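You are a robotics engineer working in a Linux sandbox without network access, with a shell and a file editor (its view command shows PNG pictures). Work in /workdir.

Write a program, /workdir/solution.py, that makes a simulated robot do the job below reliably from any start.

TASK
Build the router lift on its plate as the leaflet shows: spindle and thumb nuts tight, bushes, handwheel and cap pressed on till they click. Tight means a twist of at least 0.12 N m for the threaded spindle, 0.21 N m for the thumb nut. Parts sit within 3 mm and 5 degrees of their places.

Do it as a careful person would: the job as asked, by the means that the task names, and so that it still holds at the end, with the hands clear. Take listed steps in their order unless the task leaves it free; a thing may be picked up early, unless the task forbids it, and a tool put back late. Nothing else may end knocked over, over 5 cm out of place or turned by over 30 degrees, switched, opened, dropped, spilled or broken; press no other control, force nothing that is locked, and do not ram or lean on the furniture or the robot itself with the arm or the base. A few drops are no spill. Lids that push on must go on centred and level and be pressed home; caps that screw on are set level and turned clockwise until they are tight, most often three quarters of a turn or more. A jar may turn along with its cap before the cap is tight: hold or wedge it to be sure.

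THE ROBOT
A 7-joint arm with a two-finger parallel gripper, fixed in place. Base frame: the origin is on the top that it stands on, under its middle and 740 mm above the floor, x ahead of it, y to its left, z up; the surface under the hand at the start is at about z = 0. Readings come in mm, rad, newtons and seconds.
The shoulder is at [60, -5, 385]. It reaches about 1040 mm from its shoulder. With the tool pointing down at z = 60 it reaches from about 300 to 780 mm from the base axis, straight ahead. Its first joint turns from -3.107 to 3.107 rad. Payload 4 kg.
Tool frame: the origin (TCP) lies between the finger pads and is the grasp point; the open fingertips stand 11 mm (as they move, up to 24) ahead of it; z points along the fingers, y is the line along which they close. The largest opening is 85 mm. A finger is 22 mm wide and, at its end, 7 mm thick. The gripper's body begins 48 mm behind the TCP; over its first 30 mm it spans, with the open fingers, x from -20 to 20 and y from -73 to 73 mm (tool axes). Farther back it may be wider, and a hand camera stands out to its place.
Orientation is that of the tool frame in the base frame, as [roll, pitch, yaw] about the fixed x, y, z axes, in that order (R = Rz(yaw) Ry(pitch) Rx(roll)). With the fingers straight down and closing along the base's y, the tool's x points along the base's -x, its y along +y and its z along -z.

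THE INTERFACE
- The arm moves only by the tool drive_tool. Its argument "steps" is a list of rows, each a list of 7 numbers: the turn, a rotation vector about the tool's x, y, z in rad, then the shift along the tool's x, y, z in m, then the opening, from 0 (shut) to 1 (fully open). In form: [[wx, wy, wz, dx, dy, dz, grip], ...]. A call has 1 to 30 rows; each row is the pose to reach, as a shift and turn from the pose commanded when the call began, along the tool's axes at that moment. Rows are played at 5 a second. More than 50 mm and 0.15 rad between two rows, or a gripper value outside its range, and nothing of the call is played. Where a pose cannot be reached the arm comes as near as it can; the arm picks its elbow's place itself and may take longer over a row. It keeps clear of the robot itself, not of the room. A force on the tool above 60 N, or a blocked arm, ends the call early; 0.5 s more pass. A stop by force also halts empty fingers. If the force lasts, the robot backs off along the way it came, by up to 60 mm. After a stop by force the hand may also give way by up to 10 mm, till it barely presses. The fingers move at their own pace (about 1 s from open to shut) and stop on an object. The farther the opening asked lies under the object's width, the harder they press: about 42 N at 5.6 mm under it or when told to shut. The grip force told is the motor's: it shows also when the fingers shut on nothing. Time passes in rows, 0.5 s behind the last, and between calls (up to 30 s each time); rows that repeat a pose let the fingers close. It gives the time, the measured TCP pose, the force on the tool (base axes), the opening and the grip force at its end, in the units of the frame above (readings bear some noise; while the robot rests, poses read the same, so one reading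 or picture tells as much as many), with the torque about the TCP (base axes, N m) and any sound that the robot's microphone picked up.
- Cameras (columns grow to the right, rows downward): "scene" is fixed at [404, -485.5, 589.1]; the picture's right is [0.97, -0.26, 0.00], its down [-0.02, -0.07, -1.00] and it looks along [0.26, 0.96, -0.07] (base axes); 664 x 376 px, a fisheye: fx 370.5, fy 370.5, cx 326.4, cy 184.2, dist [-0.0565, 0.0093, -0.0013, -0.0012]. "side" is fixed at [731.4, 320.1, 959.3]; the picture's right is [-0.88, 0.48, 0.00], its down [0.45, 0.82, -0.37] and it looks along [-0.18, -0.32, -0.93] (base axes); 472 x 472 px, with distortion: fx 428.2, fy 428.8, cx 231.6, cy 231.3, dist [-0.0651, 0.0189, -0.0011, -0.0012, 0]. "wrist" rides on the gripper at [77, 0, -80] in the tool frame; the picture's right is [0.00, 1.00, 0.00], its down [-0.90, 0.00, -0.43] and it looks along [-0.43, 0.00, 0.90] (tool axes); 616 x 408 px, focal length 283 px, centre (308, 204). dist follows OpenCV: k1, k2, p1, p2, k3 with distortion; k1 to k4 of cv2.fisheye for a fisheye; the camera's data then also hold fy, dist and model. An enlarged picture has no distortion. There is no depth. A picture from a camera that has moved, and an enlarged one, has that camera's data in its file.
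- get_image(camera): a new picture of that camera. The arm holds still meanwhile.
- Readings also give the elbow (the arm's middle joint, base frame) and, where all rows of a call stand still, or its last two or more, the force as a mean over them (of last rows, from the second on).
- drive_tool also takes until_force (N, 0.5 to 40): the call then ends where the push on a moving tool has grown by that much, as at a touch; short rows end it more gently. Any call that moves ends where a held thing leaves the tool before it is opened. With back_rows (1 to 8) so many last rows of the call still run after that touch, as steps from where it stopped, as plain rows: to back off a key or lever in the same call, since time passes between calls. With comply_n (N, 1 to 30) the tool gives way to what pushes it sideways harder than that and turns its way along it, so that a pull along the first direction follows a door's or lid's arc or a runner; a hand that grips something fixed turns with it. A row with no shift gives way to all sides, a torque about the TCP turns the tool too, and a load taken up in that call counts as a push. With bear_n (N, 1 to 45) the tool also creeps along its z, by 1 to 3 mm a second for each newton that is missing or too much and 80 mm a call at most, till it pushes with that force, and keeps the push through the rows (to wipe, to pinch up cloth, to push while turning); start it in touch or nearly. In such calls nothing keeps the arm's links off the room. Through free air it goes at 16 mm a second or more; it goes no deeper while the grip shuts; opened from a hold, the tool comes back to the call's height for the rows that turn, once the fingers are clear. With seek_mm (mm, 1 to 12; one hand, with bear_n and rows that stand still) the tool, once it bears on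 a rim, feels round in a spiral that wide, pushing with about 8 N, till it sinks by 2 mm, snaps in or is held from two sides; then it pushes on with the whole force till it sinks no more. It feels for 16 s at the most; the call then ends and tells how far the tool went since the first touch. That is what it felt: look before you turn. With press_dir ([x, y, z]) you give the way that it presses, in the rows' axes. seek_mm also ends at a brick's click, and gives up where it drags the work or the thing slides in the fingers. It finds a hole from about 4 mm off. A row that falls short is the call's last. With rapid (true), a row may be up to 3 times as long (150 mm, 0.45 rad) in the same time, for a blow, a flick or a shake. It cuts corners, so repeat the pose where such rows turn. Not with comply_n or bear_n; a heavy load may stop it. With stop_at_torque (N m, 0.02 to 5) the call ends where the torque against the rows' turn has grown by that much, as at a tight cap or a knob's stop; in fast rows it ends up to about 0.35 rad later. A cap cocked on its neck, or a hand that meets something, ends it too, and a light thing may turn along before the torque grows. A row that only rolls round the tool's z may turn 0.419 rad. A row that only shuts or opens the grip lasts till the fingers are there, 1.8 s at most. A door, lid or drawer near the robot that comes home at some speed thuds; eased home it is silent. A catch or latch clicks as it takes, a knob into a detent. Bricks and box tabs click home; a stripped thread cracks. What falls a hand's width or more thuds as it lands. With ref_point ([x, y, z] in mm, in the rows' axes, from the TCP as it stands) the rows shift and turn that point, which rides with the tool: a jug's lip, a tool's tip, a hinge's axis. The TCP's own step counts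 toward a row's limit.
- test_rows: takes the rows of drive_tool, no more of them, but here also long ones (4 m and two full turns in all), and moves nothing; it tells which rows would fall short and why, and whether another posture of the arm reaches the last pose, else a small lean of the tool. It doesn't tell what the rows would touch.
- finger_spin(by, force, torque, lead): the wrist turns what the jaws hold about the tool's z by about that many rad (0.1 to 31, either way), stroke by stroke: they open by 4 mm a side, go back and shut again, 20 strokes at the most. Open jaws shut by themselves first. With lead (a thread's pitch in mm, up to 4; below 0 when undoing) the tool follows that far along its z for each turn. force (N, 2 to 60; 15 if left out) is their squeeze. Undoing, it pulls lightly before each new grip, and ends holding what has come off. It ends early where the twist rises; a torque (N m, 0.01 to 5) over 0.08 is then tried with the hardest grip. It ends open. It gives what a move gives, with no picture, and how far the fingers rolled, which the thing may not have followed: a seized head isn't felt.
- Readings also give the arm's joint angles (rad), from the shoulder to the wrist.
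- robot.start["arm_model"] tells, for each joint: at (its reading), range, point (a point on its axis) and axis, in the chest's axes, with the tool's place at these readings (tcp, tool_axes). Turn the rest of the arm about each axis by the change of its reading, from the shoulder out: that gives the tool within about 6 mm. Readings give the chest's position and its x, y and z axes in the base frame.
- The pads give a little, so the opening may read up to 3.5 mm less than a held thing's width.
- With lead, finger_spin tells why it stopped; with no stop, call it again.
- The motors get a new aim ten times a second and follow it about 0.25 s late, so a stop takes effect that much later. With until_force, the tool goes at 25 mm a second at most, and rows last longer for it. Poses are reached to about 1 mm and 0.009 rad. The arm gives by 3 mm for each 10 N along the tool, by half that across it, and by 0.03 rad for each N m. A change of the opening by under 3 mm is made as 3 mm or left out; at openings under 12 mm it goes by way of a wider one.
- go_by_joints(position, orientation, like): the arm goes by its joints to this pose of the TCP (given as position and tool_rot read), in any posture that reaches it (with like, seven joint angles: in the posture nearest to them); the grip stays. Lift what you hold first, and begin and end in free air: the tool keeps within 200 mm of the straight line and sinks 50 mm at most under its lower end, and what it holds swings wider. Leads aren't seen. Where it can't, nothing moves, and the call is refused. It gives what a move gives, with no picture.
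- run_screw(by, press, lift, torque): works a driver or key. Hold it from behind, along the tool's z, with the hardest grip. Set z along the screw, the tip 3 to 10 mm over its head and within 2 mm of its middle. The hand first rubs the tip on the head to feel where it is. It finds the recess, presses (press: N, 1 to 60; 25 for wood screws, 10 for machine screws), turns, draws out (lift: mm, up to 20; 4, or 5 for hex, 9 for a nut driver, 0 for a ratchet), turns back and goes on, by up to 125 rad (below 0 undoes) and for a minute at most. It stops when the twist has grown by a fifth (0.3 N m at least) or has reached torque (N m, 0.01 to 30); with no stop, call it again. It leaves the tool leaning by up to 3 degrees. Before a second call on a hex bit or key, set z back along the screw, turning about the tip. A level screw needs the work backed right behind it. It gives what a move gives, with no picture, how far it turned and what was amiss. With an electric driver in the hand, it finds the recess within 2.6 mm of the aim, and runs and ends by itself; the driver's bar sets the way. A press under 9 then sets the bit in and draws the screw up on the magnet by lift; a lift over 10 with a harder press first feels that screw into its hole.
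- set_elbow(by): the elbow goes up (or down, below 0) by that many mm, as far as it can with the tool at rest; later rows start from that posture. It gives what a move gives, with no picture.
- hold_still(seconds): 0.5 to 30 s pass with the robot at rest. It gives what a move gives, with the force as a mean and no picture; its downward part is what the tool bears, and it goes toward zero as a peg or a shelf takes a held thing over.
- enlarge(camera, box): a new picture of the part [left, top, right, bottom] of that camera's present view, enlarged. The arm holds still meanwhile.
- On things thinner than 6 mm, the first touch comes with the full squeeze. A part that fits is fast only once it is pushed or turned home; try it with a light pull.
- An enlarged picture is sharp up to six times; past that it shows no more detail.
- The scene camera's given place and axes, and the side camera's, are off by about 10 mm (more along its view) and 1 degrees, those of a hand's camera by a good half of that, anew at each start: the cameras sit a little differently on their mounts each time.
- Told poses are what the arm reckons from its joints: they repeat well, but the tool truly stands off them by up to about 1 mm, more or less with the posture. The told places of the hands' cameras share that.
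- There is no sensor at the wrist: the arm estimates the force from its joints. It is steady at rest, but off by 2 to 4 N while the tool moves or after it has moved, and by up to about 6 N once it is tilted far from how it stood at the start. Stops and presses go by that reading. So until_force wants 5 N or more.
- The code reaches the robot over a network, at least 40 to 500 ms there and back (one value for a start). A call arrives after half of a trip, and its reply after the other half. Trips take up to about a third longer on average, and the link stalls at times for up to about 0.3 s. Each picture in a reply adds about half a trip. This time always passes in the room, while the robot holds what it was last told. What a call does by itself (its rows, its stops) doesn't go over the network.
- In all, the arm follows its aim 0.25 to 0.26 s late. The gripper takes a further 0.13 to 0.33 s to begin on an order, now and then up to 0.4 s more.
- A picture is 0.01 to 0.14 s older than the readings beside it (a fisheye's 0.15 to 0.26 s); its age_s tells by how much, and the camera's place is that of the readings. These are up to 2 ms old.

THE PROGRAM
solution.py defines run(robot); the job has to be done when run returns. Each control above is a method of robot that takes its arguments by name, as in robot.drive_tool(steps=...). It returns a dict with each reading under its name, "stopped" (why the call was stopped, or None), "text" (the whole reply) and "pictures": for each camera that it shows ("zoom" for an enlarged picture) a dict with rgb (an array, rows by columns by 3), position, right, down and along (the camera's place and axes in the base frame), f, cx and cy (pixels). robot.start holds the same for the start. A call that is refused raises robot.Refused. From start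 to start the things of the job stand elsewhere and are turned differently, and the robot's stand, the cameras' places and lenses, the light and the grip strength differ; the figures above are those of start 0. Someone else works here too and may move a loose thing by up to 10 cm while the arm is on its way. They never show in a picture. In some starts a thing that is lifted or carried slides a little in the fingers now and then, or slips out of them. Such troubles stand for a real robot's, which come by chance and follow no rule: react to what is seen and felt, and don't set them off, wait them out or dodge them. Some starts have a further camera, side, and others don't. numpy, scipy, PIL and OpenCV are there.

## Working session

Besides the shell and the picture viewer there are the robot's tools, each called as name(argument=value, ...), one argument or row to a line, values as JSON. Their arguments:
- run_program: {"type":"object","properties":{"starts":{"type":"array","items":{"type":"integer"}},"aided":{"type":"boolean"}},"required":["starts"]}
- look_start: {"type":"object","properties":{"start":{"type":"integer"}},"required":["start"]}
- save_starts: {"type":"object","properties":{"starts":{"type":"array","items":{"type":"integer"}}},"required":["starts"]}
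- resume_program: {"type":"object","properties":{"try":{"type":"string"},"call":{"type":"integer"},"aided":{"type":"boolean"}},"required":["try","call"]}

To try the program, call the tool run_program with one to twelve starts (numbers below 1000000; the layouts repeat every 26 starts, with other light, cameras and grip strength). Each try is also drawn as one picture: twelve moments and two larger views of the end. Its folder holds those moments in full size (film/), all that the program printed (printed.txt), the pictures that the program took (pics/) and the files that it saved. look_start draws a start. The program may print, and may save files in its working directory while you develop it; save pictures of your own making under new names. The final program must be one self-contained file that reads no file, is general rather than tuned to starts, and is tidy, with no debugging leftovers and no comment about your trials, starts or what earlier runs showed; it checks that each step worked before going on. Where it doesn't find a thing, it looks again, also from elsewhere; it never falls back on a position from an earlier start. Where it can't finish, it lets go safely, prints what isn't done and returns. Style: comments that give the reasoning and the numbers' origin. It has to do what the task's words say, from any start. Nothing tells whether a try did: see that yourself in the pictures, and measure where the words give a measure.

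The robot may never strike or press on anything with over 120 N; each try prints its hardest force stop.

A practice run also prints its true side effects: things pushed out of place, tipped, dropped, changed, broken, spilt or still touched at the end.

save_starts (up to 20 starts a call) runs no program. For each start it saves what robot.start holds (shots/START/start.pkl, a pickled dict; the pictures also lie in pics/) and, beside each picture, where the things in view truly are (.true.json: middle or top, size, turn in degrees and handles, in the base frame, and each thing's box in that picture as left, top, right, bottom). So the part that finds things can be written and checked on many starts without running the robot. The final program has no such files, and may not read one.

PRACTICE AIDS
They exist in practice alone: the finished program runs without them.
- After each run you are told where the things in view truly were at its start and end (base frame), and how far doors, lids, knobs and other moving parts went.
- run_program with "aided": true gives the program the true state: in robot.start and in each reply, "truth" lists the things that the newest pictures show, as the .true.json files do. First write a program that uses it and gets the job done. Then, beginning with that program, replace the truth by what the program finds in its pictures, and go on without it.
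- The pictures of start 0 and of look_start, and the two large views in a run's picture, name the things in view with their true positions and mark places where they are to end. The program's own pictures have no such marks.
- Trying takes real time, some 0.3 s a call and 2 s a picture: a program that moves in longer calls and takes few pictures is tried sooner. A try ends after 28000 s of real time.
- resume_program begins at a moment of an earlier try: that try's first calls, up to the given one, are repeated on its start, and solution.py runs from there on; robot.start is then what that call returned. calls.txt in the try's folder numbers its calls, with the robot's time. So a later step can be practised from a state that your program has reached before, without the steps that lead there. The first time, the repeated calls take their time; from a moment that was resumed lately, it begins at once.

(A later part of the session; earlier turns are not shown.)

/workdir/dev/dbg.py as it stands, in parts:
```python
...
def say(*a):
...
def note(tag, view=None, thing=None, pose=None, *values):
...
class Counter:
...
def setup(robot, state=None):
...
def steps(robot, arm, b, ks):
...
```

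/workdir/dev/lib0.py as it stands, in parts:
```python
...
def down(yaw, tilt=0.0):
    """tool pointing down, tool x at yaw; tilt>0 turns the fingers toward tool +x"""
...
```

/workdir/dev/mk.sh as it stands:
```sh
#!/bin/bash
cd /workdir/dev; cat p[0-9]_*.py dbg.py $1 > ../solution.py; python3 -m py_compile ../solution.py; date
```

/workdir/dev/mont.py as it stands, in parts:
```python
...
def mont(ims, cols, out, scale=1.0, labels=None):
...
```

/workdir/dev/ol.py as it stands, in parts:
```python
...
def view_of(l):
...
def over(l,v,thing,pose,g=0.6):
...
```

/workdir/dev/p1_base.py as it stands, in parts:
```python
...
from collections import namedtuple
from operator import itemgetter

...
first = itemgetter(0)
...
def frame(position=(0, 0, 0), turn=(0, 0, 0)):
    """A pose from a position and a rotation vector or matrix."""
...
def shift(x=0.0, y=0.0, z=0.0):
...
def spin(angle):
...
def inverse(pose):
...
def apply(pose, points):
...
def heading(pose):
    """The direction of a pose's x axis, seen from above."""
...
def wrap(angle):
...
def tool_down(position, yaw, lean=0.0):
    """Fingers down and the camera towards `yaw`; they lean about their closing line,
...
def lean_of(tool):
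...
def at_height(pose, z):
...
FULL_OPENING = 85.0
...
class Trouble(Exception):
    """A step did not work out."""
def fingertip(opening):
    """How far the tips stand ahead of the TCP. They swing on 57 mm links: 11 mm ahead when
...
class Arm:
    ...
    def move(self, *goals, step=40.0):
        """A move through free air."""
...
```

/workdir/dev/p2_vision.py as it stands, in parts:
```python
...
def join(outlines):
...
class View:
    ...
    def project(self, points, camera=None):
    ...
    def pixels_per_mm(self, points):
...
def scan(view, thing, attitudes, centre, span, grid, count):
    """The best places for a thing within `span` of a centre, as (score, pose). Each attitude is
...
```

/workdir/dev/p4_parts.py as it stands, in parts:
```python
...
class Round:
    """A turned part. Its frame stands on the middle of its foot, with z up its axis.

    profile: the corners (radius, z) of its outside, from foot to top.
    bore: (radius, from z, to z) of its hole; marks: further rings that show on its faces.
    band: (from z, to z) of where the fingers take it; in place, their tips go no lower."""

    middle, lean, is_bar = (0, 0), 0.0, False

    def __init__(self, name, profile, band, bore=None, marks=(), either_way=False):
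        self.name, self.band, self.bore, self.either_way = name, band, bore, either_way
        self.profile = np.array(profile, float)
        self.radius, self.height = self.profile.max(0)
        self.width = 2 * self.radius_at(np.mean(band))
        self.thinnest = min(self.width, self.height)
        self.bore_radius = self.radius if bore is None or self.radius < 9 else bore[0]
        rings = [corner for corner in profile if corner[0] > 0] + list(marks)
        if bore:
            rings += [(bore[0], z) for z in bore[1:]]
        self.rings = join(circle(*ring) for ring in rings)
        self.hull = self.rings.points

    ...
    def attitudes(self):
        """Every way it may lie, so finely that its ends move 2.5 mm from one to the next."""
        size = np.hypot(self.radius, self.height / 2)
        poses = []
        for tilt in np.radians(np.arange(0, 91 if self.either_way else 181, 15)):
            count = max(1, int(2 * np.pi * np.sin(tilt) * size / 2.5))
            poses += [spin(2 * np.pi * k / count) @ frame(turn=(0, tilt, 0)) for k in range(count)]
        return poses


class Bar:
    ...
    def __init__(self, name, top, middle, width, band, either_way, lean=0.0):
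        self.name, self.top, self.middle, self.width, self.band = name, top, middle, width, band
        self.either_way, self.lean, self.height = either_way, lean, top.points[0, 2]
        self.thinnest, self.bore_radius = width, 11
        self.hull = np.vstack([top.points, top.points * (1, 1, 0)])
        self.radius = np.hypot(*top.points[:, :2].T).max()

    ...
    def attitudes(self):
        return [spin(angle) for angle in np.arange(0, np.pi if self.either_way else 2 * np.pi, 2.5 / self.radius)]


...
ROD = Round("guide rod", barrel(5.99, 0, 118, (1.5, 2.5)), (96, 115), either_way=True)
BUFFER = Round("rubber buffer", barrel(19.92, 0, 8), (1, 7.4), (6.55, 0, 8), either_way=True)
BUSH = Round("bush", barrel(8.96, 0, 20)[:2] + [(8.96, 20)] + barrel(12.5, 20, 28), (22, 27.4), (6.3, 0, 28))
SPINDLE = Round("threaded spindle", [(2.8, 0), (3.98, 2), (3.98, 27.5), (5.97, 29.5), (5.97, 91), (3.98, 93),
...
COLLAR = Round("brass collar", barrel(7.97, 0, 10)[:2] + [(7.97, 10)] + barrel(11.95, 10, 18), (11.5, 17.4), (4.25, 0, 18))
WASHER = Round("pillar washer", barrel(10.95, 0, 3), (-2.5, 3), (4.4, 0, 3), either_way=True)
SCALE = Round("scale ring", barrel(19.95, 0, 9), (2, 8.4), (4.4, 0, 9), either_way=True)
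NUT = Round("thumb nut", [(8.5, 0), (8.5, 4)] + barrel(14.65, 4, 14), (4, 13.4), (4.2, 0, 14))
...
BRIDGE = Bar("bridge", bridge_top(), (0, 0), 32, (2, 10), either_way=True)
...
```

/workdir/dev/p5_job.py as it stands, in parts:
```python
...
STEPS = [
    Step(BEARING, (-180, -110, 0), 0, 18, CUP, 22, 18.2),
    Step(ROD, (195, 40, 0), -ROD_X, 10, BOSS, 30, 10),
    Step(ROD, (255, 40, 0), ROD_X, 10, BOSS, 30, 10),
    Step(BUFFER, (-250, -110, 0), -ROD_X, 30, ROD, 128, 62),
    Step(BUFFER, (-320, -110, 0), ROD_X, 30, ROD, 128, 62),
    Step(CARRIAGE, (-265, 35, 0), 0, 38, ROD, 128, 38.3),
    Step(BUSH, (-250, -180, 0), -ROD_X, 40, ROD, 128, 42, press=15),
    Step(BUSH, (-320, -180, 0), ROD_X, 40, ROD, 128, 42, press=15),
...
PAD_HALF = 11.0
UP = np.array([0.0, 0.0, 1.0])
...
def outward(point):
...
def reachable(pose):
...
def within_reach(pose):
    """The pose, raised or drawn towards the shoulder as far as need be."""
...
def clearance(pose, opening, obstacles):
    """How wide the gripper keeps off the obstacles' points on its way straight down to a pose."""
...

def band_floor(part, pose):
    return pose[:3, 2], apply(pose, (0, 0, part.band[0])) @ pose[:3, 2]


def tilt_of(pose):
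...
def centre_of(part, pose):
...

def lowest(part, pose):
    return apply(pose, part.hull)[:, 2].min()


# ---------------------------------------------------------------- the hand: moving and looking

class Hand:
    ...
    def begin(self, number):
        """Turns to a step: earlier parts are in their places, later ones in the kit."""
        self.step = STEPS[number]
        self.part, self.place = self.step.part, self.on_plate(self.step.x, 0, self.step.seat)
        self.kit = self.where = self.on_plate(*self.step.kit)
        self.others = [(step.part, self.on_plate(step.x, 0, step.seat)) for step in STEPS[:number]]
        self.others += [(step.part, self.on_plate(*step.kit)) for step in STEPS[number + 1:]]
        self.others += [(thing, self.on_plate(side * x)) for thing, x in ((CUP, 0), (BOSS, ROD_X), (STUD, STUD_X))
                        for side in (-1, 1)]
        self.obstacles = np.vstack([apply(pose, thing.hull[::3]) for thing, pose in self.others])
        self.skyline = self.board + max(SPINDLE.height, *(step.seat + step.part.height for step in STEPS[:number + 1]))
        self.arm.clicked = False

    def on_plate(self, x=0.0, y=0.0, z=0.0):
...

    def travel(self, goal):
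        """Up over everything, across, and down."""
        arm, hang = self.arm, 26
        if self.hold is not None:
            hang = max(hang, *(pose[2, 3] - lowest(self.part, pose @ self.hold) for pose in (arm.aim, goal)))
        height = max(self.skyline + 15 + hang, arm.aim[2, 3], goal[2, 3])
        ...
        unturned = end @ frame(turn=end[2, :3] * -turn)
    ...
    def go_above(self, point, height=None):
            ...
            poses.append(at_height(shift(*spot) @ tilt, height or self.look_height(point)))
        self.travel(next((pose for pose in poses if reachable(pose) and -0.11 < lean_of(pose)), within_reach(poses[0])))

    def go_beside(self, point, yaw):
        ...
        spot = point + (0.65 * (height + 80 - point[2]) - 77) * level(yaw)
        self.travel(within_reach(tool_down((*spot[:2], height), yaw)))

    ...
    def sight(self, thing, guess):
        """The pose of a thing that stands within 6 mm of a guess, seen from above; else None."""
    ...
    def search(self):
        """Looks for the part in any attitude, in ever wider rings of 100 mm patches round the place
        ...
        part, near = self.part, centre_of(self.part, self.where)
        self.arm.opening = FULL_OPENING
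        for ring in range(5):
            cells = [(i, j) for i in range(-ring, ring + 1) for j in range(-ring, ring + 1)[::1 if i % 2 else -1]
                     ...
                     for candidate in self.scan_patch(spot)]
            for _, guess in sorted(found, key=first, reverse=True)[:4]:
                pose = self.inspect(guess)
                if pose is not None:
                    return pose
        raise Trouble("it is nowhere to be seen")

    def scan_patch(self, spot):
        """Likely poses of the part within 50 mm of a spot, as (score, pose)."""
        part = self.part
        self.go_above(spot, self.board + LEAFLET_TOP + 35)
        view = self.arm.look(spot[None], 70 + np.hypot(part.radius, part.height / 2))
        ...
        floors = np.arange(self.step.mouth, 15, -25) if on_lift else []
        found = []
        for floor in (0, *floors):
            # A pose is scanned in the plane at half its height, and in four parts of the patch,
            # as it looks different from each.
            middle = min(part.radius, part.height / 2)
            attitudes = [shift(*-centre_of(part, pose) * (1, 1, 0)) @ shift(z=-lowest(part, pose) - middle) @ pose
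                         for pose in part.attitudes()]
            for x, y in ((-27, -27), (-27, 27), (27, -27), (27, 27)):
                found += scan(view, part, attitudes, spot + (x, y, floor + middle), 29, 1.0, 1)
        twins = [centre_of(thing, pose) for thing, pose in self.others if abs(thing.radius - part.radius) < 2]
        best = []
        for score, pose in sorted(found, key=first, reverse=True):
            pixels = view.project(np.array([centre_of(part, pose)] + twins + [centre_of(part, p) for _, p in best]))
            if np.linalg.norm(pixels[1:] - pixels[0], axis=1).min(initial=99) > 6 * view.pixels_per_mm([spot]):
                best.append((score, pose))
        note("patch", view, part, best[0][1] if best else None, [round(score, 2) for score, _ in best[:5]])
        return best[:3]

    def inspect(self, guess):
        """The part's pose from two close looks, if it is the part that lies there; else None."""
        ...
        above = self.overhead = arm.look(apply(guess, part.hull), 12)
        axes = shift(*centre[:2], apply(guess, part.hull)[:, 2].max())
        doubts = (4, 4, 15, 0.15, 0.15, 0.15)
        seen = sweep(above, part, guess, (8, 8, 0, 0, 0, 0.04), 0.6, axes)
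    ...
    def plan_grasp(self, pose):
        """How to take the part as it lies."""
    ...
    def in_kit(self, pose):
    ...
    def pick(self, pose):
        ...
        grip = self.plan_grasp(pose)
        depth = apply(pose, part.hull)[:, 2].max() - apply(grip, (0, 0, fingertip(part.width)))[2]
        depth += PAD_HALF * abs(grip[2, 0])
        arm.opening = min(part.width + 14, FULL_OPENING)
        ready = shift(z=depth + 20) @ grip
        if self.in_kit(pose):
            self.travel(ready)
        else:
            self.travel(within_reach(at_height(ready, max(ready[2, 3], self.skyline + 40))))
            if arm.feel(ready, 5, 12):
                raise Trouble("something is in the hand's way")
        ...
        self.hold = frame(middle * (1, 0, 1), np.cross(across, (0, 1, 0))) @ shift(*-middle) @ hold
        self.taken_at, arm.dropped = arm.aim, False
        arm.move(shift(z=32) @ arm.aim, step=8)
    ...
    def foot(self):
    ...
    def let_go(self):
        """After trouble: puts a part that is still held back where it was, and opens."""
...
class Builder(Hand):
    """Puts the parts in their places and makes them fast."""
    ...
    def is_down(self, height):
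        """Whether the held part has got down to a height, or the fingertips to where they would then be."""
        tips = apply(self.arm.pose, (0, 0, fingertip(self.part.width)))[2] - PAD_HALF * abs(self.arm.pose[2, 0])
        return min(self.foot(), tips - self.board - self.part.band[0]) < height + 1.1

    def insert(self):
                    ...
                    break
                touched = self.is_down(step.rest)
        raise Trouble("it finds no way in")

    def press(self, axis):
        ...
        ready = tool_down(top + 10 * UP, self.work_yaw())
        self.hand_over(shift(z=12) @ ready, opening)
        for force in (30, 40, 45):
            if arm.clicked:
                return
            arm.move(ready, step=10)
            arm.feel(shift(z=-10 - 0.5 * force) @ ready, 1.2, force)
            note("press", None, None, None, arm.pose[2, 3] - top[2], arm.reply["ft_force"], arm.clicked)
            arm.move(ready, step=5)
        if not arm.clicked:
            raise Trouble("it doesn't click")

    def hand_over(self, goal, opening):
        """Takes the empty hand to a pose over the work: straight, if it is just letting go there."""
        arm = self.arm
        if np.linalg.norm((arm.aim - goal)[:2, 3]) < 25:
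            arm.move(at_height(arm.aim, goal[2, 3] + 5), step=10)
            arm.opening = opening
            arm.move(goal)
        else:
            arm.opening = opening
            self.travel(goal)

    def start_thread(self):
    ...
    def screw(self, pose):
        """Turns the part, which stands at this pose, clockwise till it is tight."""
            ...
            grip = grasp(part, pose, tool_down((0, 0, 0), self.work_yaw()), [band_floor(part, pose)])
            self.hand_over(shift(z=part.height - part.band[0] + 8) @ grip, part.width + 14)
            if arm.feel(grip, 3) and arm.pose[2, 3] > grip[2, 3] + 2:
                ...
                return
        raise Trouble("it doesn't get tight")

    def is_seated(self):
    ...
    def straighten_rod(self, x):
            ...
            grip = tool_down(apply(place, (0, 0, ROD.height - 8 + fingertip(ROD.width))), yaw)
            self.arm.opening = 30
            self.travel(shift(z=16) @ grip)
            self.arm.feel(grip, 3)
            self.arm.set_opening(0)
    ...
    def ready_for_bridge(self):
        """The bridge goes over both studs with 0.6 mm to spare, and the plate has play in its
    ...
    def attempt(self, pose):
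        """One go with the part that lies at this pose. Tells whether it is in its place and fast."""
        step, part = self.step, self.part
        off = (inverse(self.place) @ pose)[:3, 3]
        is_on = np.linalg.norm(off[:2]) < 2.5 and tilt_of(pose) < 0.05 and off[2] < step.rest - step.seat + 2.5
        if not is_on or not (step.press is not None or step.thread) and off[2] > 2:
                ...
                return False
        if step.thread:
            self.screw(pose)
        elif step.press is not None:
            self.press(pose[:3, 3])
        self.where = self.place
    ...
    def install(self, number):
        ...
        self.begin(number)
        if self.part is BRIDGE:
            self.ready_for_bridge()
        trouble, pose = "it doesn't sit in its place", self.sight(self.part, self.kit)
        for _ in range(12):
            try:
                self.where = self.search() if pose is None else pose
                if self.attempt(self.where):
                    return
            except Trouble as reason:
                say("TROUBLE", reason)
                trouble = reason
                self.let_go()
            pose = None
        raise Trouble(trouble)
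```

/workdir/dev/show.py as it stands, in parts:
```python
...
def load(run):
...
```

```bash
cd /workdir/dev; python3 - <<'EOF'
def sub(p,pairs):
    s=open(p).read()
    for a,b in pairs:
        assert a in s,a
        s=s.replace(a,b)
    open(p,'w').write(s)
sub('p4_parts.py',[
("self.bore_radius = self.radius if bore is None or self.radius < 9 else bore[0]","self.mouth_radius = bore[0] if bore else self.radius"),
("self.thinnest, self.bore_radius","self.thinnest, self.mouth_radius"),
('''        """Every way it may lie, so finely that its ends move 2.5 mm from one to the next."""
        size = np.hypot(self.radius, self.height / 2)
        poses = []
        for tilt in np.radians(np.arange(0, 91 if self.either_way else 181, 15)):
            count = max(1, int(2 * np.pi * np.sin(tilt) * size / 2.5))
            poses += [spin(2 * np.pi * k / count) @ frame(turn=(0, tilt, 0)) for k in range(count)]
        return poses
''','''        """Every way it may lie, tilt by tilt, so finely that its ends move 2.5 mm from one to the next."""
        size = np.hypot(self.radius, self.height / 2)
        for tilt in np.radians(np.arange(0, 91 if self.either_way else 181, 15)):
            count = max(1, int(2 * np.pi * np.sin(tilt) * size / 2.5))
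            yield [spin(2 * np.pi * k / count) @ frame(turn=(0, tilt, 0)) for k in range(count)]
'''),
("return [spin(angle) for angle in np.arange(0, np.pi if","yield [spin(angle) for angle in np.arange(0, np.pi if"),
])
sub('p5_job.py',[
("bore_radius","mouth_radius"),
('''def lowest(part, pose):''','''def top_of(part, pose):
    """The point over a part's centre that is as high as the part."""
    return np.r_[centre_of(part, pose)[:2], apply(pose, part.hull)[:, 2].max()]


def lowest(part, pose):'''),
("        self.arm.clicked = False\n","        self.arm.clicked = self.tight = False\n"),
('''    def travel(self, goal):
        """Up over everything, across, and down."""
        arm, hang = self.arm, 26
''','''    def travel(self, goal, opening=None):
        """Up over everything, across, and down. The opening changes only once the fingers are up."""
        arm, hang = self.arm, 26
        if opening is not None:
            if arm.aim[2, 3] < self.skyline + 30:
                arm.move(*(within_reach(at_height(arm.aim, z)) for z in (arm.aim[2, 3] + 30, self.skyline + 41)))
            arm.opening = min(opening, FULL_OPENING)
'''),
('''        self.travel(next((pose for pose in poses if reachable(pose) and -0.11 < lean_of(pose)), within_reach(poses[0])))
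''','''        usable = [pose for pose in poses if reachable(pose) and lean_of(pose) > 0.09]
        self.travel(usable[0] if usable else within_reach(poses[0]), FULL_OPENING)
'''),
("self.travel(within_reach(tool_down((*spot[:2], height), yaw)))","self.travel(within_reach(tool_down((*spot[:2], height), yaw)), FULL_OPENING)"),
("        self.arm.opening = FULL_OPENING\n        for ring","        for ring"),
('''            for _, guess in sorted(found, key=first, reverse=True)[:4]:
                pose = self.inspect(guess)
                if pose is not None:
                    return pose
        raise Trouble("it is nowhere to be seen")
''','''            for _, guess in sorted(found, key=first, reverse=True)[:4]:
                pose = self.inspect(guess)
                if pose is not None and not self.is_other(pose):
                    return pose
        return None

    def is_other(self, pose):
        """Whether something else is known to be where the part seems to be, such as its twin."""
        return any(np.linalg.norm(top_of(thing, its) - top_of(self.part, pose)) < 5 for thing, its in self.others)
'''),
('''        found = []
        for floor in (0, *floors):
            # A pose is scanned in the plane at half its height, and in four parts of the patch,
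            # as it looks different from each.
            middle = min(part.radius, part.height / 2)
            attitudes = [shift(*-centre_of(part, pose) * (1, 1, 0)) @ shift(z=-lowest(part, pose) - middle) @ pose
                         for pose in part.attitudes()]
            for x, y in ((-27, -27), (-27, 27), (27, -27), (27, 27)):
                found += scan(view, part, attitudes, spot + (x, y, floor + middle), 29, 1.0, 1)
        twins = [centre_of(thing, pose) for thing, pose in self.others if abs(thing.radius - part.radius) < 2]
        best = []
        for score, pose in sorted(found, key=first, reverse=True):
            pixels = view.project(np.array([centre_of(part, pose)] + twins + [centre_of(part, p) for _, p in best]))
            if np.linalg.norm(pixels[1:] - pixels[0], axis=1).min(initial=99) > 6 * view.pixels_per_mm([spot]):
                best.append((score, pose))
        note("patch", view, part, best[0][1] if best else None, [round(score, 2) for score, _ in best[:5]])
        return best[:3]
''','''        found = candidates(view, part, spot, (0, *floors))
        best = []
        for score, pose in found:
            apart = [np.linalg.norm((top_of(part, pose) - top_of(part, better))[:2]) for _, better in best]
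            if len(best) < 3 and min(apart, default=99) > 8 and not self.is_other(pose):
                best.append((score, pose))
        note("patch", view, part, best[0][1] if best else None, [round(score, 2) for score, _ in best])
        return best
'''),
('''# ---------------------------------------------------------------- the hand: moving''','''def candidates(view, part, spot, floors):
    """Poses of a part on floors over a spot that a picture suggests, as (score, pose), the best first.
    Each quarter of the patch is scanned by itself, as the camera sees it from another angle."""
    found, depth = [], min(part.radius, part.height / 2)
    for poses in part.attitudes():
        plane = top_of(part, poses[0])[2] - lowest(part, poses[0]) - depth
        centred = [shift(*(depth * UP - top_of(part, pose))) @ pose for pose in poses]
        for floor, x, y in product(floors, (-27, 27), (-27, 27)):
            found += scan(view, part, centred, spot + (x, y, floor + plane), 29, 1.0, 2)
    return sorted(found, key=first, reverse=True)


# ---------------------------------------------------------------- the hand: moving'''),
("        axes = shift(*centre[:2], apply(guess, part.hull)[:, 2].max())\n","        axes = shift(*top_of(part, guess))\n"),
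('''        depth = apply(pose, part.hull)[:, 2].max() - apply(grip, (0, 0, fingertip(part.width)))[2]
        depth += PAD_HALF * abs(grip[2, 0])
        arm.opening = min(part.width + 14, FULL_OPENING)
        ready = shift(z=depth + 20) @ grip
        if self.in_kit(pose):
            self.travel(ready)
        else:
            self.travel(within_reach(at_height(ready, max(ready[2, 3], self.skyline + 40))))
''','''        depth = top_of(part, pose)[2] - tips_height(grip, part.width)
        ready = shift(z=depth + 20) @ grip
        if self.in_kit(pose):
            self.travel(ready, part.width + 14)
        else:
            self.travel(within_reach(at_height(ready, max(ready[2, 3], self.skyline + 40))), part.width + 14)
'''),
('''def band_floor(''','''def tips_height(tool, opening):
    """The height of the fingertips' lowest corner."""
    return apply(tool, (0, 0, fingertip(opening)))[2] - PAD_HALF * abs(tool[2, 0])


def band_floor('''),
('''        tips = apply(self.arm.pose, (0, 0, fingertip(self.part.width)))[2] - PAD_HALF * abs(self.arm.pose[2, 0])
        return min(self.foot(), tips - self.board - self.part.band[0]) < height + 1.1
''','''        tips = tips_height(self.arm.pose, self.part.width) - self.board
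        return min(self.foot(), tips - self.part.band[0]) < height + 1.1
'''),
("self.taken_at, arm.dropped = arm.aim, False","self.taken_at, arm.dropped, self.tight = arm.aim, False, False"),
('''                    break
                touched = self.is_down(step.rest)
''','''                    break
                # It is in, so its foot is on the guide's axis, whatever the pictures said.
                off = (arm.pose @ self.hold - mouth)[:2, 3]
                self.hold = inverse(arm.pose) @ shift(*-off) @ arm.pose @ self.hold
                touched = self.is_down(step.rest)
'''),
("        self.hand_over(shift(z=12) @ ready, opening)\n","        self.hand_over(shift(z=12) @ ready)\n        arm.opening = opening\n"),
('''    def hand_over(self, goal, opening):
        """Takes the empty hand to a pose over the work: straight, if it is just letting go there."""
        arm = self.arm
        if np.linalg.norm((arm.aim - goal)[:2, 3]) < 25:
            arm.move(at_height(arm.aim, goal[2, 3] + 5), step=10)
            arm.opening = opening
            arm.move(goal)
        else:
            arm.opening = opening
            self.travel(goal)
''','''    def hand_over(self, goal):
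        """Takes the open hand to a pose over the part: directly, if it has just let go of it."""
        arm = self.arm
        if np.linalg.norm((arm.aim - goal)[:3, 3]) < 70:
            arm.move(at_height(arm.aim, goal[2, 3] + 5), goal, step=12)
        else:
            self.travel(goal, self.part.width + 10)
'''),
("self.hand_over(shift(z=part.height - part.band[0] + 8) @ grip, part.width + 14)","self.hand_over(shift(z=part.band[1] - part.band[0] + 8) @ grip)"),
('''                return
        raise Trouble("it doesn't get tight")''','''                self.tight = True
                return
        raise Trouble("it doesn't get tight")'''),
('''            self.arm.opening = 30
            self.travel(shift(z=16) @ grip)
''','''            self.travel(shift(z=16) @ grip, 30)
'''),
("        off = (inverse(self.place) @ pose)[:3, 3]\n        is_on","        off = top_of(part, pose) - top_of(part, self.place)\n        is_on"),
('''        if step.thread:
            self.screw(pose)
        elif step.press is not None:
''','''        if step.thread and not self.tight:
            self.screw(pose)
        if step.press is not None and not self.arm.clicked:
'''),
('''        for force in (30, 40, 45):
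            if arm.clicked:
                return
''','''        for force in (30, 40, 40):
'''),
('''            arm.move(ready, step=5)
        if not arm.clicked:
            raise Trouble("it doesn't click")
''','''            arm.move(ready, step=5)
            if arm.clicked:
                return
        raise Trouble("it doesn't click")
'''),
('''        if self.part is BRIDGE:
            self.ready_for_bridge()
        trouble, pose = "it doesn't sit in its place", self.sight(self.part, self.kit)
        for _ in range(12):
            try:
                self.where = self.search() if pose is None else pose
                if self.attempt(self.where):
                    return
            except Trouble as reason:
                say("TROUBLE", reason)
                trouble = reason
                self.let_go()
            pose = None
        raise Trouble(trouble)
''','''        trouble = "it doesn't sit in its place"
        for count in range(12):
            try:
                if self.part is BRIDGE and (count == 0 or "way in" in trouble):
                    self.ready_for_bridge()
                pose = self.sight(self.part, self.kit) if count == 0 else None
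                pose = self.search() if pose is None else pose
                if pose is None:
                    trouble = "it is nowhere to be seen"
                    break
                self.where = pose
                if self.attempt(pose):
                    return
            except Trouble as reason:
                say("TROUBLE", reason)
                trouble = str(reason)
                self.let_go()
        raise Trouble(trouble)
'''),
])
sub('p1_base.py',[("from operator import itemgetter","from itertools import product\nfrom operator import itemgetter")])
EOF
cat > g6.py <<'EOF'
from ol import *
class A: pass
for o in ((541,18),(470,-53),(541,-53),(435,-18),(576,-18)):
    a=A(); plate=frame((*o,20),(0,0,2.356)); b=Builder(a,plate); out=[]
    for k,st in enumerate(STEPS):
        b.begin(k); g=b.plan_grasp(b.kit); p=st.part; c=centre_of(p,b.kit)
        h=inverse(g)@b.kit; m=apply(h,(*p.middle,np.mean(p.band)))
        out.append(f"{p.name[-6:]}: off {wrap(heading(g)-outward(c)):.1f} ln {lean_of(g):.2f} tip {tips_height(g,p.width)-b.kit[2,3]:.1f} x {m[0]:.1f} cl {min(clearance(g,p.width+14,b.obstacles),99):.0f}")
    print(o); print(' | '.join(out if o==(541,18) else [x for x in out if 'off 0.0 ln 0.00' not in x.replace('-0.0','0.0')]))
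EOF
python3 g6.py
```

```text
(541, 18)
earing: off 0.0 ln 0.00 tip 5.6 x -0.0 cl 23 | de rod: off 0.0 ln 0.00 tip 96.0 x 0.0 cl 32 | de rod: off 0.0 ln 0.00 tip 96.0 x 0.0 cl 28 | buffer: off 0.0 ln 0.10 tip 1.0 x -2.0 cl 20 | buffer: off 0.0 ln 0.30 tip 1.0 x -6.0 cl 23 | rriage: off -0.5 ln 0.15 tip 11.0 x -0.7 cl 99 | bush: off 0.0 ln 0.25 tip 22.0 x -6.0 cl 29 | bush: off 0.0 ln 0.45 tip 22.0 x -7.5 cl 99 | pindle: off 0.0 ln 0.00 tip 78.0 x -0.0 cl 62 | r tube: off 0.0 ln 0.00 tip 86.0 x -0.0 cl 28 | r tube: off 0.0 ln 0.00 tip 86.0 x -0.0 cl 99 | bridge: off -1.0 ln 0.00 tip 2.0 x -0.0 cl 18 | collar: off 0.0 ln 0.05 tip 11.5 x -0.3 cl 99 | washer: off 0.0 ln 0.00 tip -2.4 x 0.0 cl 23 | washer: off 0.0 ln 0.00 tip -2.4 x -0.0 cl 30 | e ring: off -0.4 ln 0.00 tip 2.0 x 0.0 cl 14 | mb nut: off 0.0 ln 0.00 tip 4.0 x 0.0 cl 39 | mb nut: off 0.0 ln 0.00 tip 4.0 x 0.0 cl 99 | dwheel: off 0.0 ln 0.00 tip 21.0 x 0.0 cl 99 | ub cap: off 0.0 ln 0.00 tip 5.6 x 0.0 cl 99
(470, -53)
de rod: off 0.0 ln -0.05 tip 96.1 x 0.3 cl 32 | de rod: off 0.0 ln -0.15 tip 96.0 x 0.5 cl 30 | buffer: off 0.0 ln 0.10 tip 1.0 x -2.0 cl 24 | rriage: off -0.3 ln 0.15 tip 11.0 x -0.7 cl 99 | bush: off 0.0 ln 0.05 tip 22.0 x -1.2 cl 35 | bush: off 0.0 ln 0.25 tip 22.0 x -6.0 cl 99 | pindle: off 0.0 ln -0.20 tip 78.0 x 1.2 cl 59 | bridge: off -0.9 ln 0.00 tip 2.0 x -0.0 cl 18 | e ring: off -0.4 ln 0.00 tip 2.0 x -0.0 cl 16
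(541, -53)
buffer: off 0.0 ln 0.15 tip 1.0 x -3.5 cl 20 | buffer: off 0.0 ln 0.35 tip 1.1 x -6.5 cl 22 | rriage: off -0.4 ln 0.15 tip 11.0 x -0.8 cl 99 | bush: off 0.0 ln 0.30 tip 22.0 x -6.7 cl 30 | bush: off 0.0 ln 0.50 tip 22.0 x -8.5 cl 99 | bridge: off -0.9 ln 0.00 tip 2.0 x -0.0 cl 18 | collar: off 0.0 ln 0.10 tip 11.5 x -2.5 cl 99 | e ring: off -0.4 ln 0.00 tip 2.0 x 0.0 cl 17
(435, -18)
de rod: off 0.0 ln -0.15 tip 96.0 x 0.5 cl 32 | de rod: off 0.0 ln -0.20 tip 96.0 x 0.8 cl 28 | rriage: off -0.4 ln 0.15 tip 11.0 x -0.8 cl 99 | bush: off 0.0 ln 0.10 tip 22.0 x -3.0 cl 99 | pindle: off 0.0 ln -0.15 tip 78.0 x 0.8 cl 58 | bridge: off -1.0 ln 0.00 tip 2.0 x -0.0 cl 18 | e ring: off -0.4 ln 0.00 tip 2.0 x -0.0 cl 13
(576, -18)
earing: off 0.0 ln 0.05 tip 5.5 x -0.3 cl 22 | buffer: off 0.0 ln 0.25 tip 1.0 x -4.8 cl 22 | buffer: off 0.0 ln 0.45 tip 1.0 x -7.0 cl 23 | rriage: off -0.5 ln 0.15 tip 11.0 x -0.8 cl 99 | bush: off 0.0 ln 0.40 tip 22.0 x -7.5 cl 38 | bush: off 0.0 ln 0.60 tip 22.1 x -8.5 cl 99 | bridge: off -0.9 ln 0.00 tip 2.0 x -0.0 cl 18 | collar: off 0.0 ln 0.20 tip 11.5 x -4.7 cl 99 | e ring: off -0.4 ln 0.00 tip 2.0 x 0.0 cl 16
```

```bash
cd /workdir/dev; cat > ed.py <<'EOF'
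def sub(p,pairs):
    s=open('/workdir/dev/'+p).read()
    for a,b in pairs:
        assert a in s,a
        s=s.replace(a,b)
    open('/workdir/dev/'+p,'w').write(s)
EOF
python3 - <<'EOF'
from ed import sub
sub('p4_parts.py',[
('''    band: (from z, to z) of where the fingers take it; in place, their tips go no lower."""''','''    band: (from z, to z) of where the fingers take it. Their tips go no lower, as they would meet
    what it is set on, unless `deepest` tells how low they may go."""'''),
("marks=(), either_way=False):","marks=(), either_way=False, deepest=None):"),
("        self.profile = np.array(profile, float)\n","        self.profile, self.deepest = np.array(profile, float), band[0] if deepest is None else deepest\n"),
("self.thinnest, self.mouth_radius = width, 11","self.thinnest, self.deepest, self.mouth_radius = width, band[0], 11"),
("(22, 27.4), (6.3, 0, 28))","(20.6, 27.4), (6.3, 0, 28), deepest=18)"),
("(-2.5, 3), (4.4, 0, 3), either_way=True)","(0.6, 2.4), (4.4, 0, 3), either_way=True, deepest=-2.5)"),
])
sub('p5_job.py',[("(0, 0, part.band[0])) @","(0, 0, part.deepest)) @"),("tips - self.part.band[0])","tips - self.part.deepest)"),("ROD, 128, 42, press","ROD, 128, 43, press")])
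EOF
python3 g6.py | tail -3; cat > g7.py <<'EOF'
from ol import *
import time
L=load('016s2'); print([(k,l['tag']) for k,l in enumerate(L)][-6:])
ims=[];names=[]
l=L[-1]
for l in [x for x in L if x['tag']=='after drop'][:2]:
    v=view_of(l); c=v.camera; d=c[:3,:3]@np.r_[(np.array([308,204])-v.centre)/v.focal,1]; spot=c[:3,3]+d*(20-c[2,3])/d[2]
    if v.focal<300: continue
    for p in (COLLAR,BUSH,NUT,ROD):
        t=time.time(); f=candidates(v,p,spot,(0,)); print(p.name,round(time.time()-t,1),[(round(s,2),top_of(p,q)[:2].round(),round(tilt_of(q),2)) for s,q in f[:4]])
        ims.append(over(l,v,p,f[0][1])); names.append(p.name)
mont(ims,3,'/workdir/tmp/m.png',0.8,names)
EOF
python3 g7.py
```

```text
de rod: off 0.0 ln -0.15 tip 96.0 x 0.5 cl 32 | de rod: off 0.0 ln -0.20 tip 96.0 x 0.8 cl 28 | rriage: off -0.4 ln 0.15 tip 11.0 x -0.8 cl 99 | bush: off 0.0 ln 0.10 tip 18.1 x -0.3 cl 99 | pindle: off 0.0 ln -0.15 tip 78.0 x 0.8 cl 58 | bridge: off -1.0 ln 0.00 tip 2.0 x -0.0 cl 18 | e ring: off -0.4 ln 0.00 tip 2.0 x -0.0 cl 13
(576, -18)
earing: off 0.0 ln 0.05 tip 5.5 x -0.3 cl 22 | buffer: off 0.0 ln 0.25 tip 1.0 x -4.8 cl 22 | buffer: off 0.0 ln 0.45 tip 1.0 x -7.0 cl 23 | rriage: off -0.5 ln 0.15 tip 11.0 x -0.8 cl 99 | bush: off 0.0 ln 0.40 tip 18.0 x -3.5 cl 32 | bush: off 0.0 ln 0.60 tip 18.0 x -5.2 cl 99 | bridge: off -0.9 ln 0.00 tip 2.0 x -0.0 cl 18 | collar: off 0.0 ln 0.20 tip 11.5 x -4.7 cl 99 | e ring: off -0.4 ln 0.00 tip 2.0 x 0.0 cl 16
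[(112, 'seat'), (113, 'seated bridge'), (114, 'sight threaded spindle'), (115, 'sight brass collar'), (116, 'sight brass collar'), (117, 'gripped')]Traceback (most recent call last):
  File "/workdir/dev/g7.py", line 12, in <module>
    mont(ims,3,'/workdir/tmp/m.png',0.8,names)
    ~~~~^^^^^^^^^^^^^^^^^^^^^^^^^^^^^^^^^^^^^^
  File "/workdir/dev/mont.py", line 4, in mont
    h=max(i.shape[0] for i in ims); w=max(i.shape[1] for i in ims)
ValueError: max() iterable argument is empty
```

View /workdir/tmp/m.png

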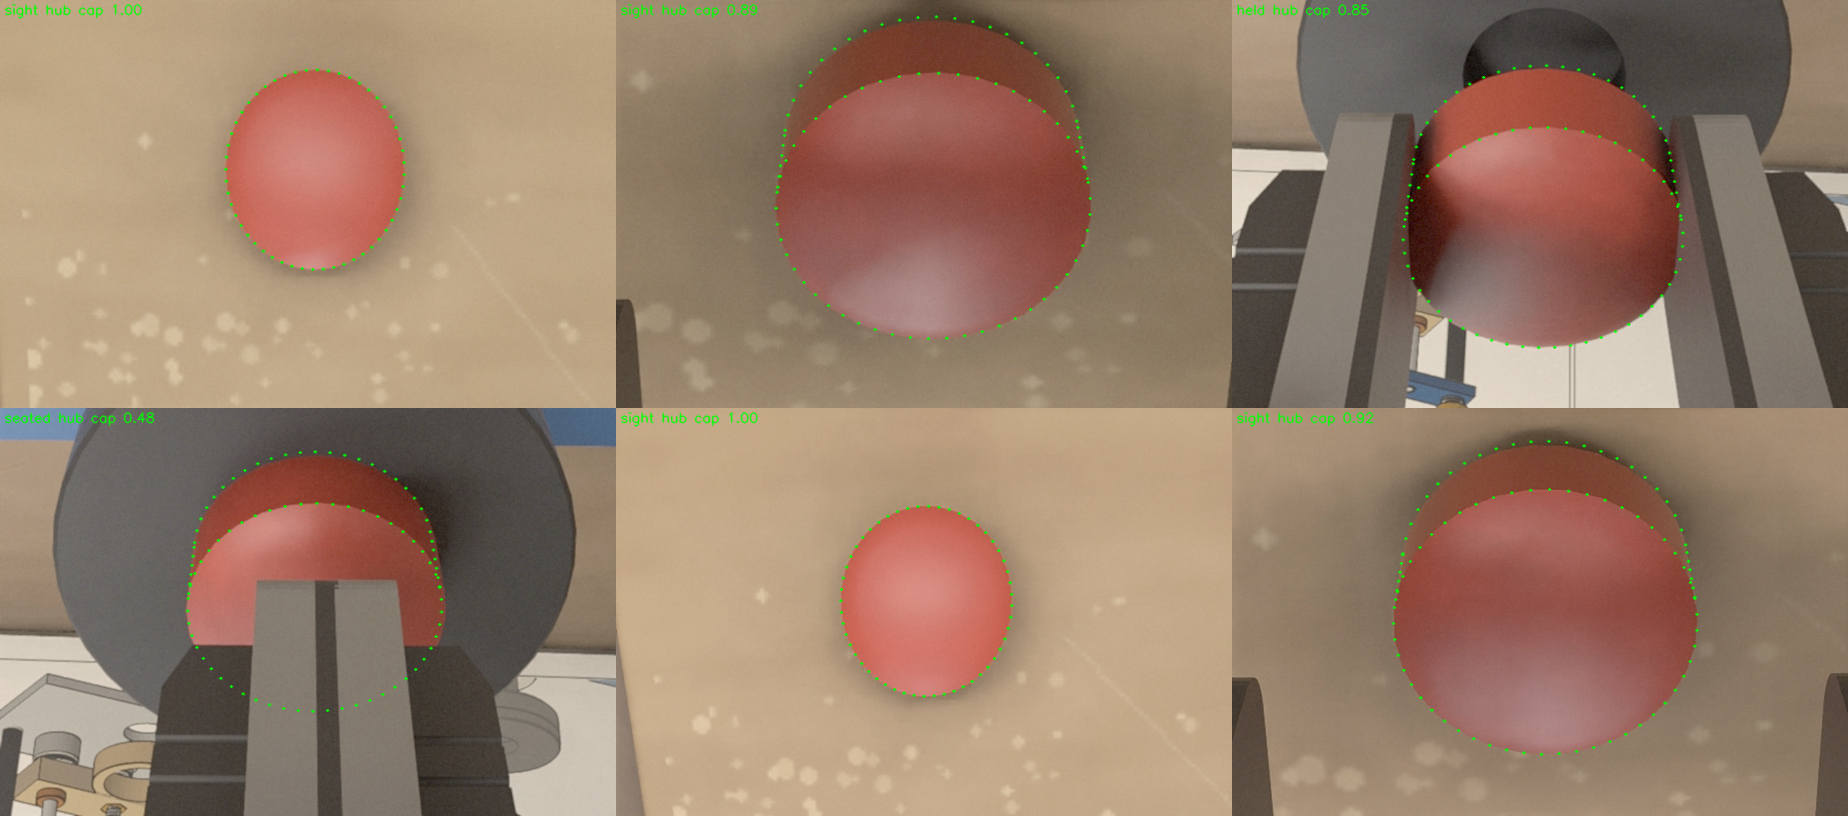

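```bash
cd /workdir/dev; ls ../shots; cat > t9.py <<'EOF'
import os
def INJECT(b):
    b.inj=getattr(b,'inj',0)+1; a=b.inj*2.4
    return 2.2*np.array([np.cos(a),np.sin(a)])
def run(robot):
    robot=Counter(robot)
    say(os.getcwd(), robot.start['pictures']['scene']['position'])
    arm,b=setup(robot)
    steps(robot,arm,b,range(4))
EOF
./mk.sh t9.py
```

```text
0
1
10
11
12
2
3
4
5
6
8
9
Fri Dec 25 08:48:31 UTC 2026
```

run_program(
  starts=[4],
)

```text
start 4: the program ran to its end; ended at 215 s after 98 calls; force stops 0; side effects: none; picture: runs/018_start4/film.png
truly, at the start (base frame, mm): lift carriage middle [728.0, -170.0, 31.0], turned 135.0 degrees; lift bridge middle [647.0, 124.0, 33.0], turned 135.0 degrees; thrust bearing middle [746.0, -32.0, 26.0], turned 135.0 degrees; brass collar middle [788.0, 11.0, 29.0], turned 135.0 degrees; scale ring middle [527.0, 272.0, 24.0], turned 135.0 degrees; guide rod middle [375.0, 127.0, 79.0], turned 135.0 degrees; rubber buffer middle [795.0, -81.0, 24.0], turned 135.0 degrees; pillar tube middle [424.0, 177.0, 74.0], turned 135.0 degrees; pillar washer middle [470.0, 223.0, 33.0], turned 135.0 degrees; guide rod middle [332.0, 170.0, 79.0], turned 135.0 degrees; rubber buffer middle [845.0, -131.0, 24.0], turned 135.0 degrees; pillar tube middle [382.0, 219.0, 74.0], turned 135.0 degrees; pillar washer middle [428.0, 265.0, 33.0], turned 135.0 degrees; threaded spindle middle [290.0, 212.0, 92.0], turned 135.0 degrees; handwheel middle [474.0, 325.0, 37.0], turned 135.0 degrees; hub cap middle [421.0, 378.0, 28.0], turned 135.0 degrees
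truly, at the end (base frame, mm): lift carriage middle [728.0, -170.0, 31.0], turned 135.0 degrees; lift bridge middle [647.0, 124.0, 33.0], turned 135.0 degrees; thrust bearing middle [540.0, 18.0, 44.0], turned -177.0 degrees; brass collar middle [788.0, 11.0, 29.0], turned 135.0 degrees; scale ring middle [527.0, 272.0, 24.0], turned 135.0 degrees; guide rod middle [583.0, -24.0, 89.0], turned 123.0 degrees; rubber buffer middle [583.0, -25.0, 54.0], turned 142.0 degrees; pillar tube middle [424.0, 177.0, 74.0], turned 135.0 degrees; pillar washer middle [470.0, 223.0, 33.0], turned 135.0 degrees; guide rod middle [498.0, 60.0, 89.0], turned -167.0 degrees; rubber buffer middle [845.0, -131.0, 24.0], turned 135.0 degrees; pillar tube middle [382.0, 219.0, 74.0], turned 135.0 degrees; pillar washer middle [428.0, 265.0, 33.0], turned 135.0 degrees; threaded spindle middle [290.0, 212.0, 92.0], turned 135.0 degrees; handwheel middle [474.0, 325.0, 37.0], turned 135.0 degrees; hub cap middle [421.0, 378.0, 28.0], turned 135.0 degrees
DONE
```

```bash
cd /workdir/dev; cut -c1-260 ../runs/018_start4/log.txt | grep -v calib; python3 show.py 0.6 "018:sight,held,seated"
```

```text
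/workdir/runs/018_start4 [403.8 635.4 589.7]
[0] c4 plate 0.723
STATE ([[-0.709318, -0.704889, 0.0, 541.506546], [0.704889, -0.709318, 0.0, 17.650433], [0.0, 0.0, 1.0, 18.541445], [0.0, 0.0, 0.0, 1.0]], [[0.000296, -0.901501, -0.432778, 73.752168], [0.999986, -0.001993, 0.004837, 3.165943], [-0.005223, -0.432773, 0.901488,
STEP 0 thrust bearing call 22 t 35.1 real 0
[10] c24 sight thrust bearing 0.835 [-0.345  0.153  0.156]
[11] c26 sight thrust bearing 0.929 [-0.064  0.106  0.48 ]
[12] c29 gripped 25.1 37.0 0.0 6.45
[13] c32 held thrust bearing [0.904 0.9  ] [ 0.036 -0.005  0.184] [ 0.003 -0.008  0.   ] 25.1
[14] c33 sight cup 0.869 [-0.04   0.061  0.277]
[15] c35 entry True 22.429 [-1.259  1.32 ] [0.7 1.1 0.4]
   <36 drive_tool> the tool went since the first touch: [2.5, -1.6, -4.2] [-0.042, 0.899, -0.119, 1.733, 0.187, 0.517, 0.616]
[16] c36 seek 22.429 18.229 [ 1.446 -0.357] [0.2 0.7 6.6]
[17] c40 seated thrust bearing 0.889 [-1.263 -0.549  0.37 ]
STEP 1 guide rod call 40 t 83.9 real 110
[18] c42 sight guide rod 1.0 [ 0.414 -0.569  0.008]
[19] c44 sight guide rod 0.849 [-0.096  0.054  0.004]
[20] c47 gripped 12.1 37.1 0.0 22.0
[21] c50 held guide rod [0.779 0.77 ] [ 0.368 -0.065 -0.18 ] [0.002 0.001 0.   ] 12.1
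[22] c51 sight boss 0.849 [-0.867 -0.56   0.128]
[23] c53 entry True 30.214 [ 0.934 -2.815] [-0.7  1.5 -0.8]
   <54 drive_tool> the tool went since the first touch: [2.8, 4.2, -20.1] [-0.086, 0.815, -0.073, 1.511, 0.08, 0.834, -0.017]
   <54 drive_tool> stopped in row 2: it sank and bears again, or is held from two sides; the commanded pose is now the measured one [-0.086, 0.815, -0.073, 1.511, 0.08, 0.834, -0.017]
[24] c54 seek 30.214 10.223 [2.059 0.712] [0.3 2.  0.3]
[25] c58 seated guide rod 0.819 [-1.031 -0.007 -0.05 ]
STEP 2 guide rod call 58 t 123.7 real 188
   <60 set_elbow> out of reach, approached as far as the arm can: row 1 [-0.075, -0.211, -0.501, 2.33, -0.213, 0.71, 0.267]
[26] c61 sight guide rod 1.0 [ 0.308 -0.609  0.012]
   <63 set_elbow> out of reach, approached as far as the arm can: row 1 [0.304, 0.45, -0.325, 2.222, 0.288, 0.504, -0.295]
[27] c64 sight guide rod 0.869 [ 0.002 -0.011 -0.041]
[28] c67 gripped 11.5 36.7 0.0 22.0
[29] c70 held guide rod [0.694 0.629] [ 0.263 -0.033 -0.263] [-0.     0.002  0.   ] 11.5
[30] c71 sight boss 0.879 [-0.663 -0.218  0.125]
[31] c73 entry False 23.205 [0.455 0.806] [-1.2  1.5 -0.9]
[32] c74 down False 10.306 [0.2 0.8 2.3]
[33] c78 seated guide rod 0.802 [-1.032  0.039  0.138]
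STEP 3 rubber buffer call 78 t 160.6 real 247
[34] c80 sight rubber buffer 0.986 [-0.473  0.695  0.2  ]
[35] c82 sight rubber buffer 0.872 [-0.046  0.033  0.135]
[36] c85 gripped 39.7 35.8 0.1 6.987
[37] c88 held rubber buffer [0.881 0.881] [ 0.061 -0.033 -0.421] [-0.002 -0.01  -0.   ] 39.7
[38] c89 sight guide rod 0.719 [-0.843 -0.376  0.032]
[39] c91 entry True 128.006 [-0.741 -0.454] [-0.1  2.1 -1.8]
   <92 drive_tool> the tool went since the first touch: [0.3, 0.2, -0.1] [-0.08, 0.84, -0.031, 1.696, 0.016, 0.499, 0.079]
[40] c92 seek 128.006 56.407 [-0.87  -0.385] [-3.5  3.8  7.4]
[41] c96 seated rubber buffer 0.74 [0.202 0.333 1.064]
[42] c98 end
```

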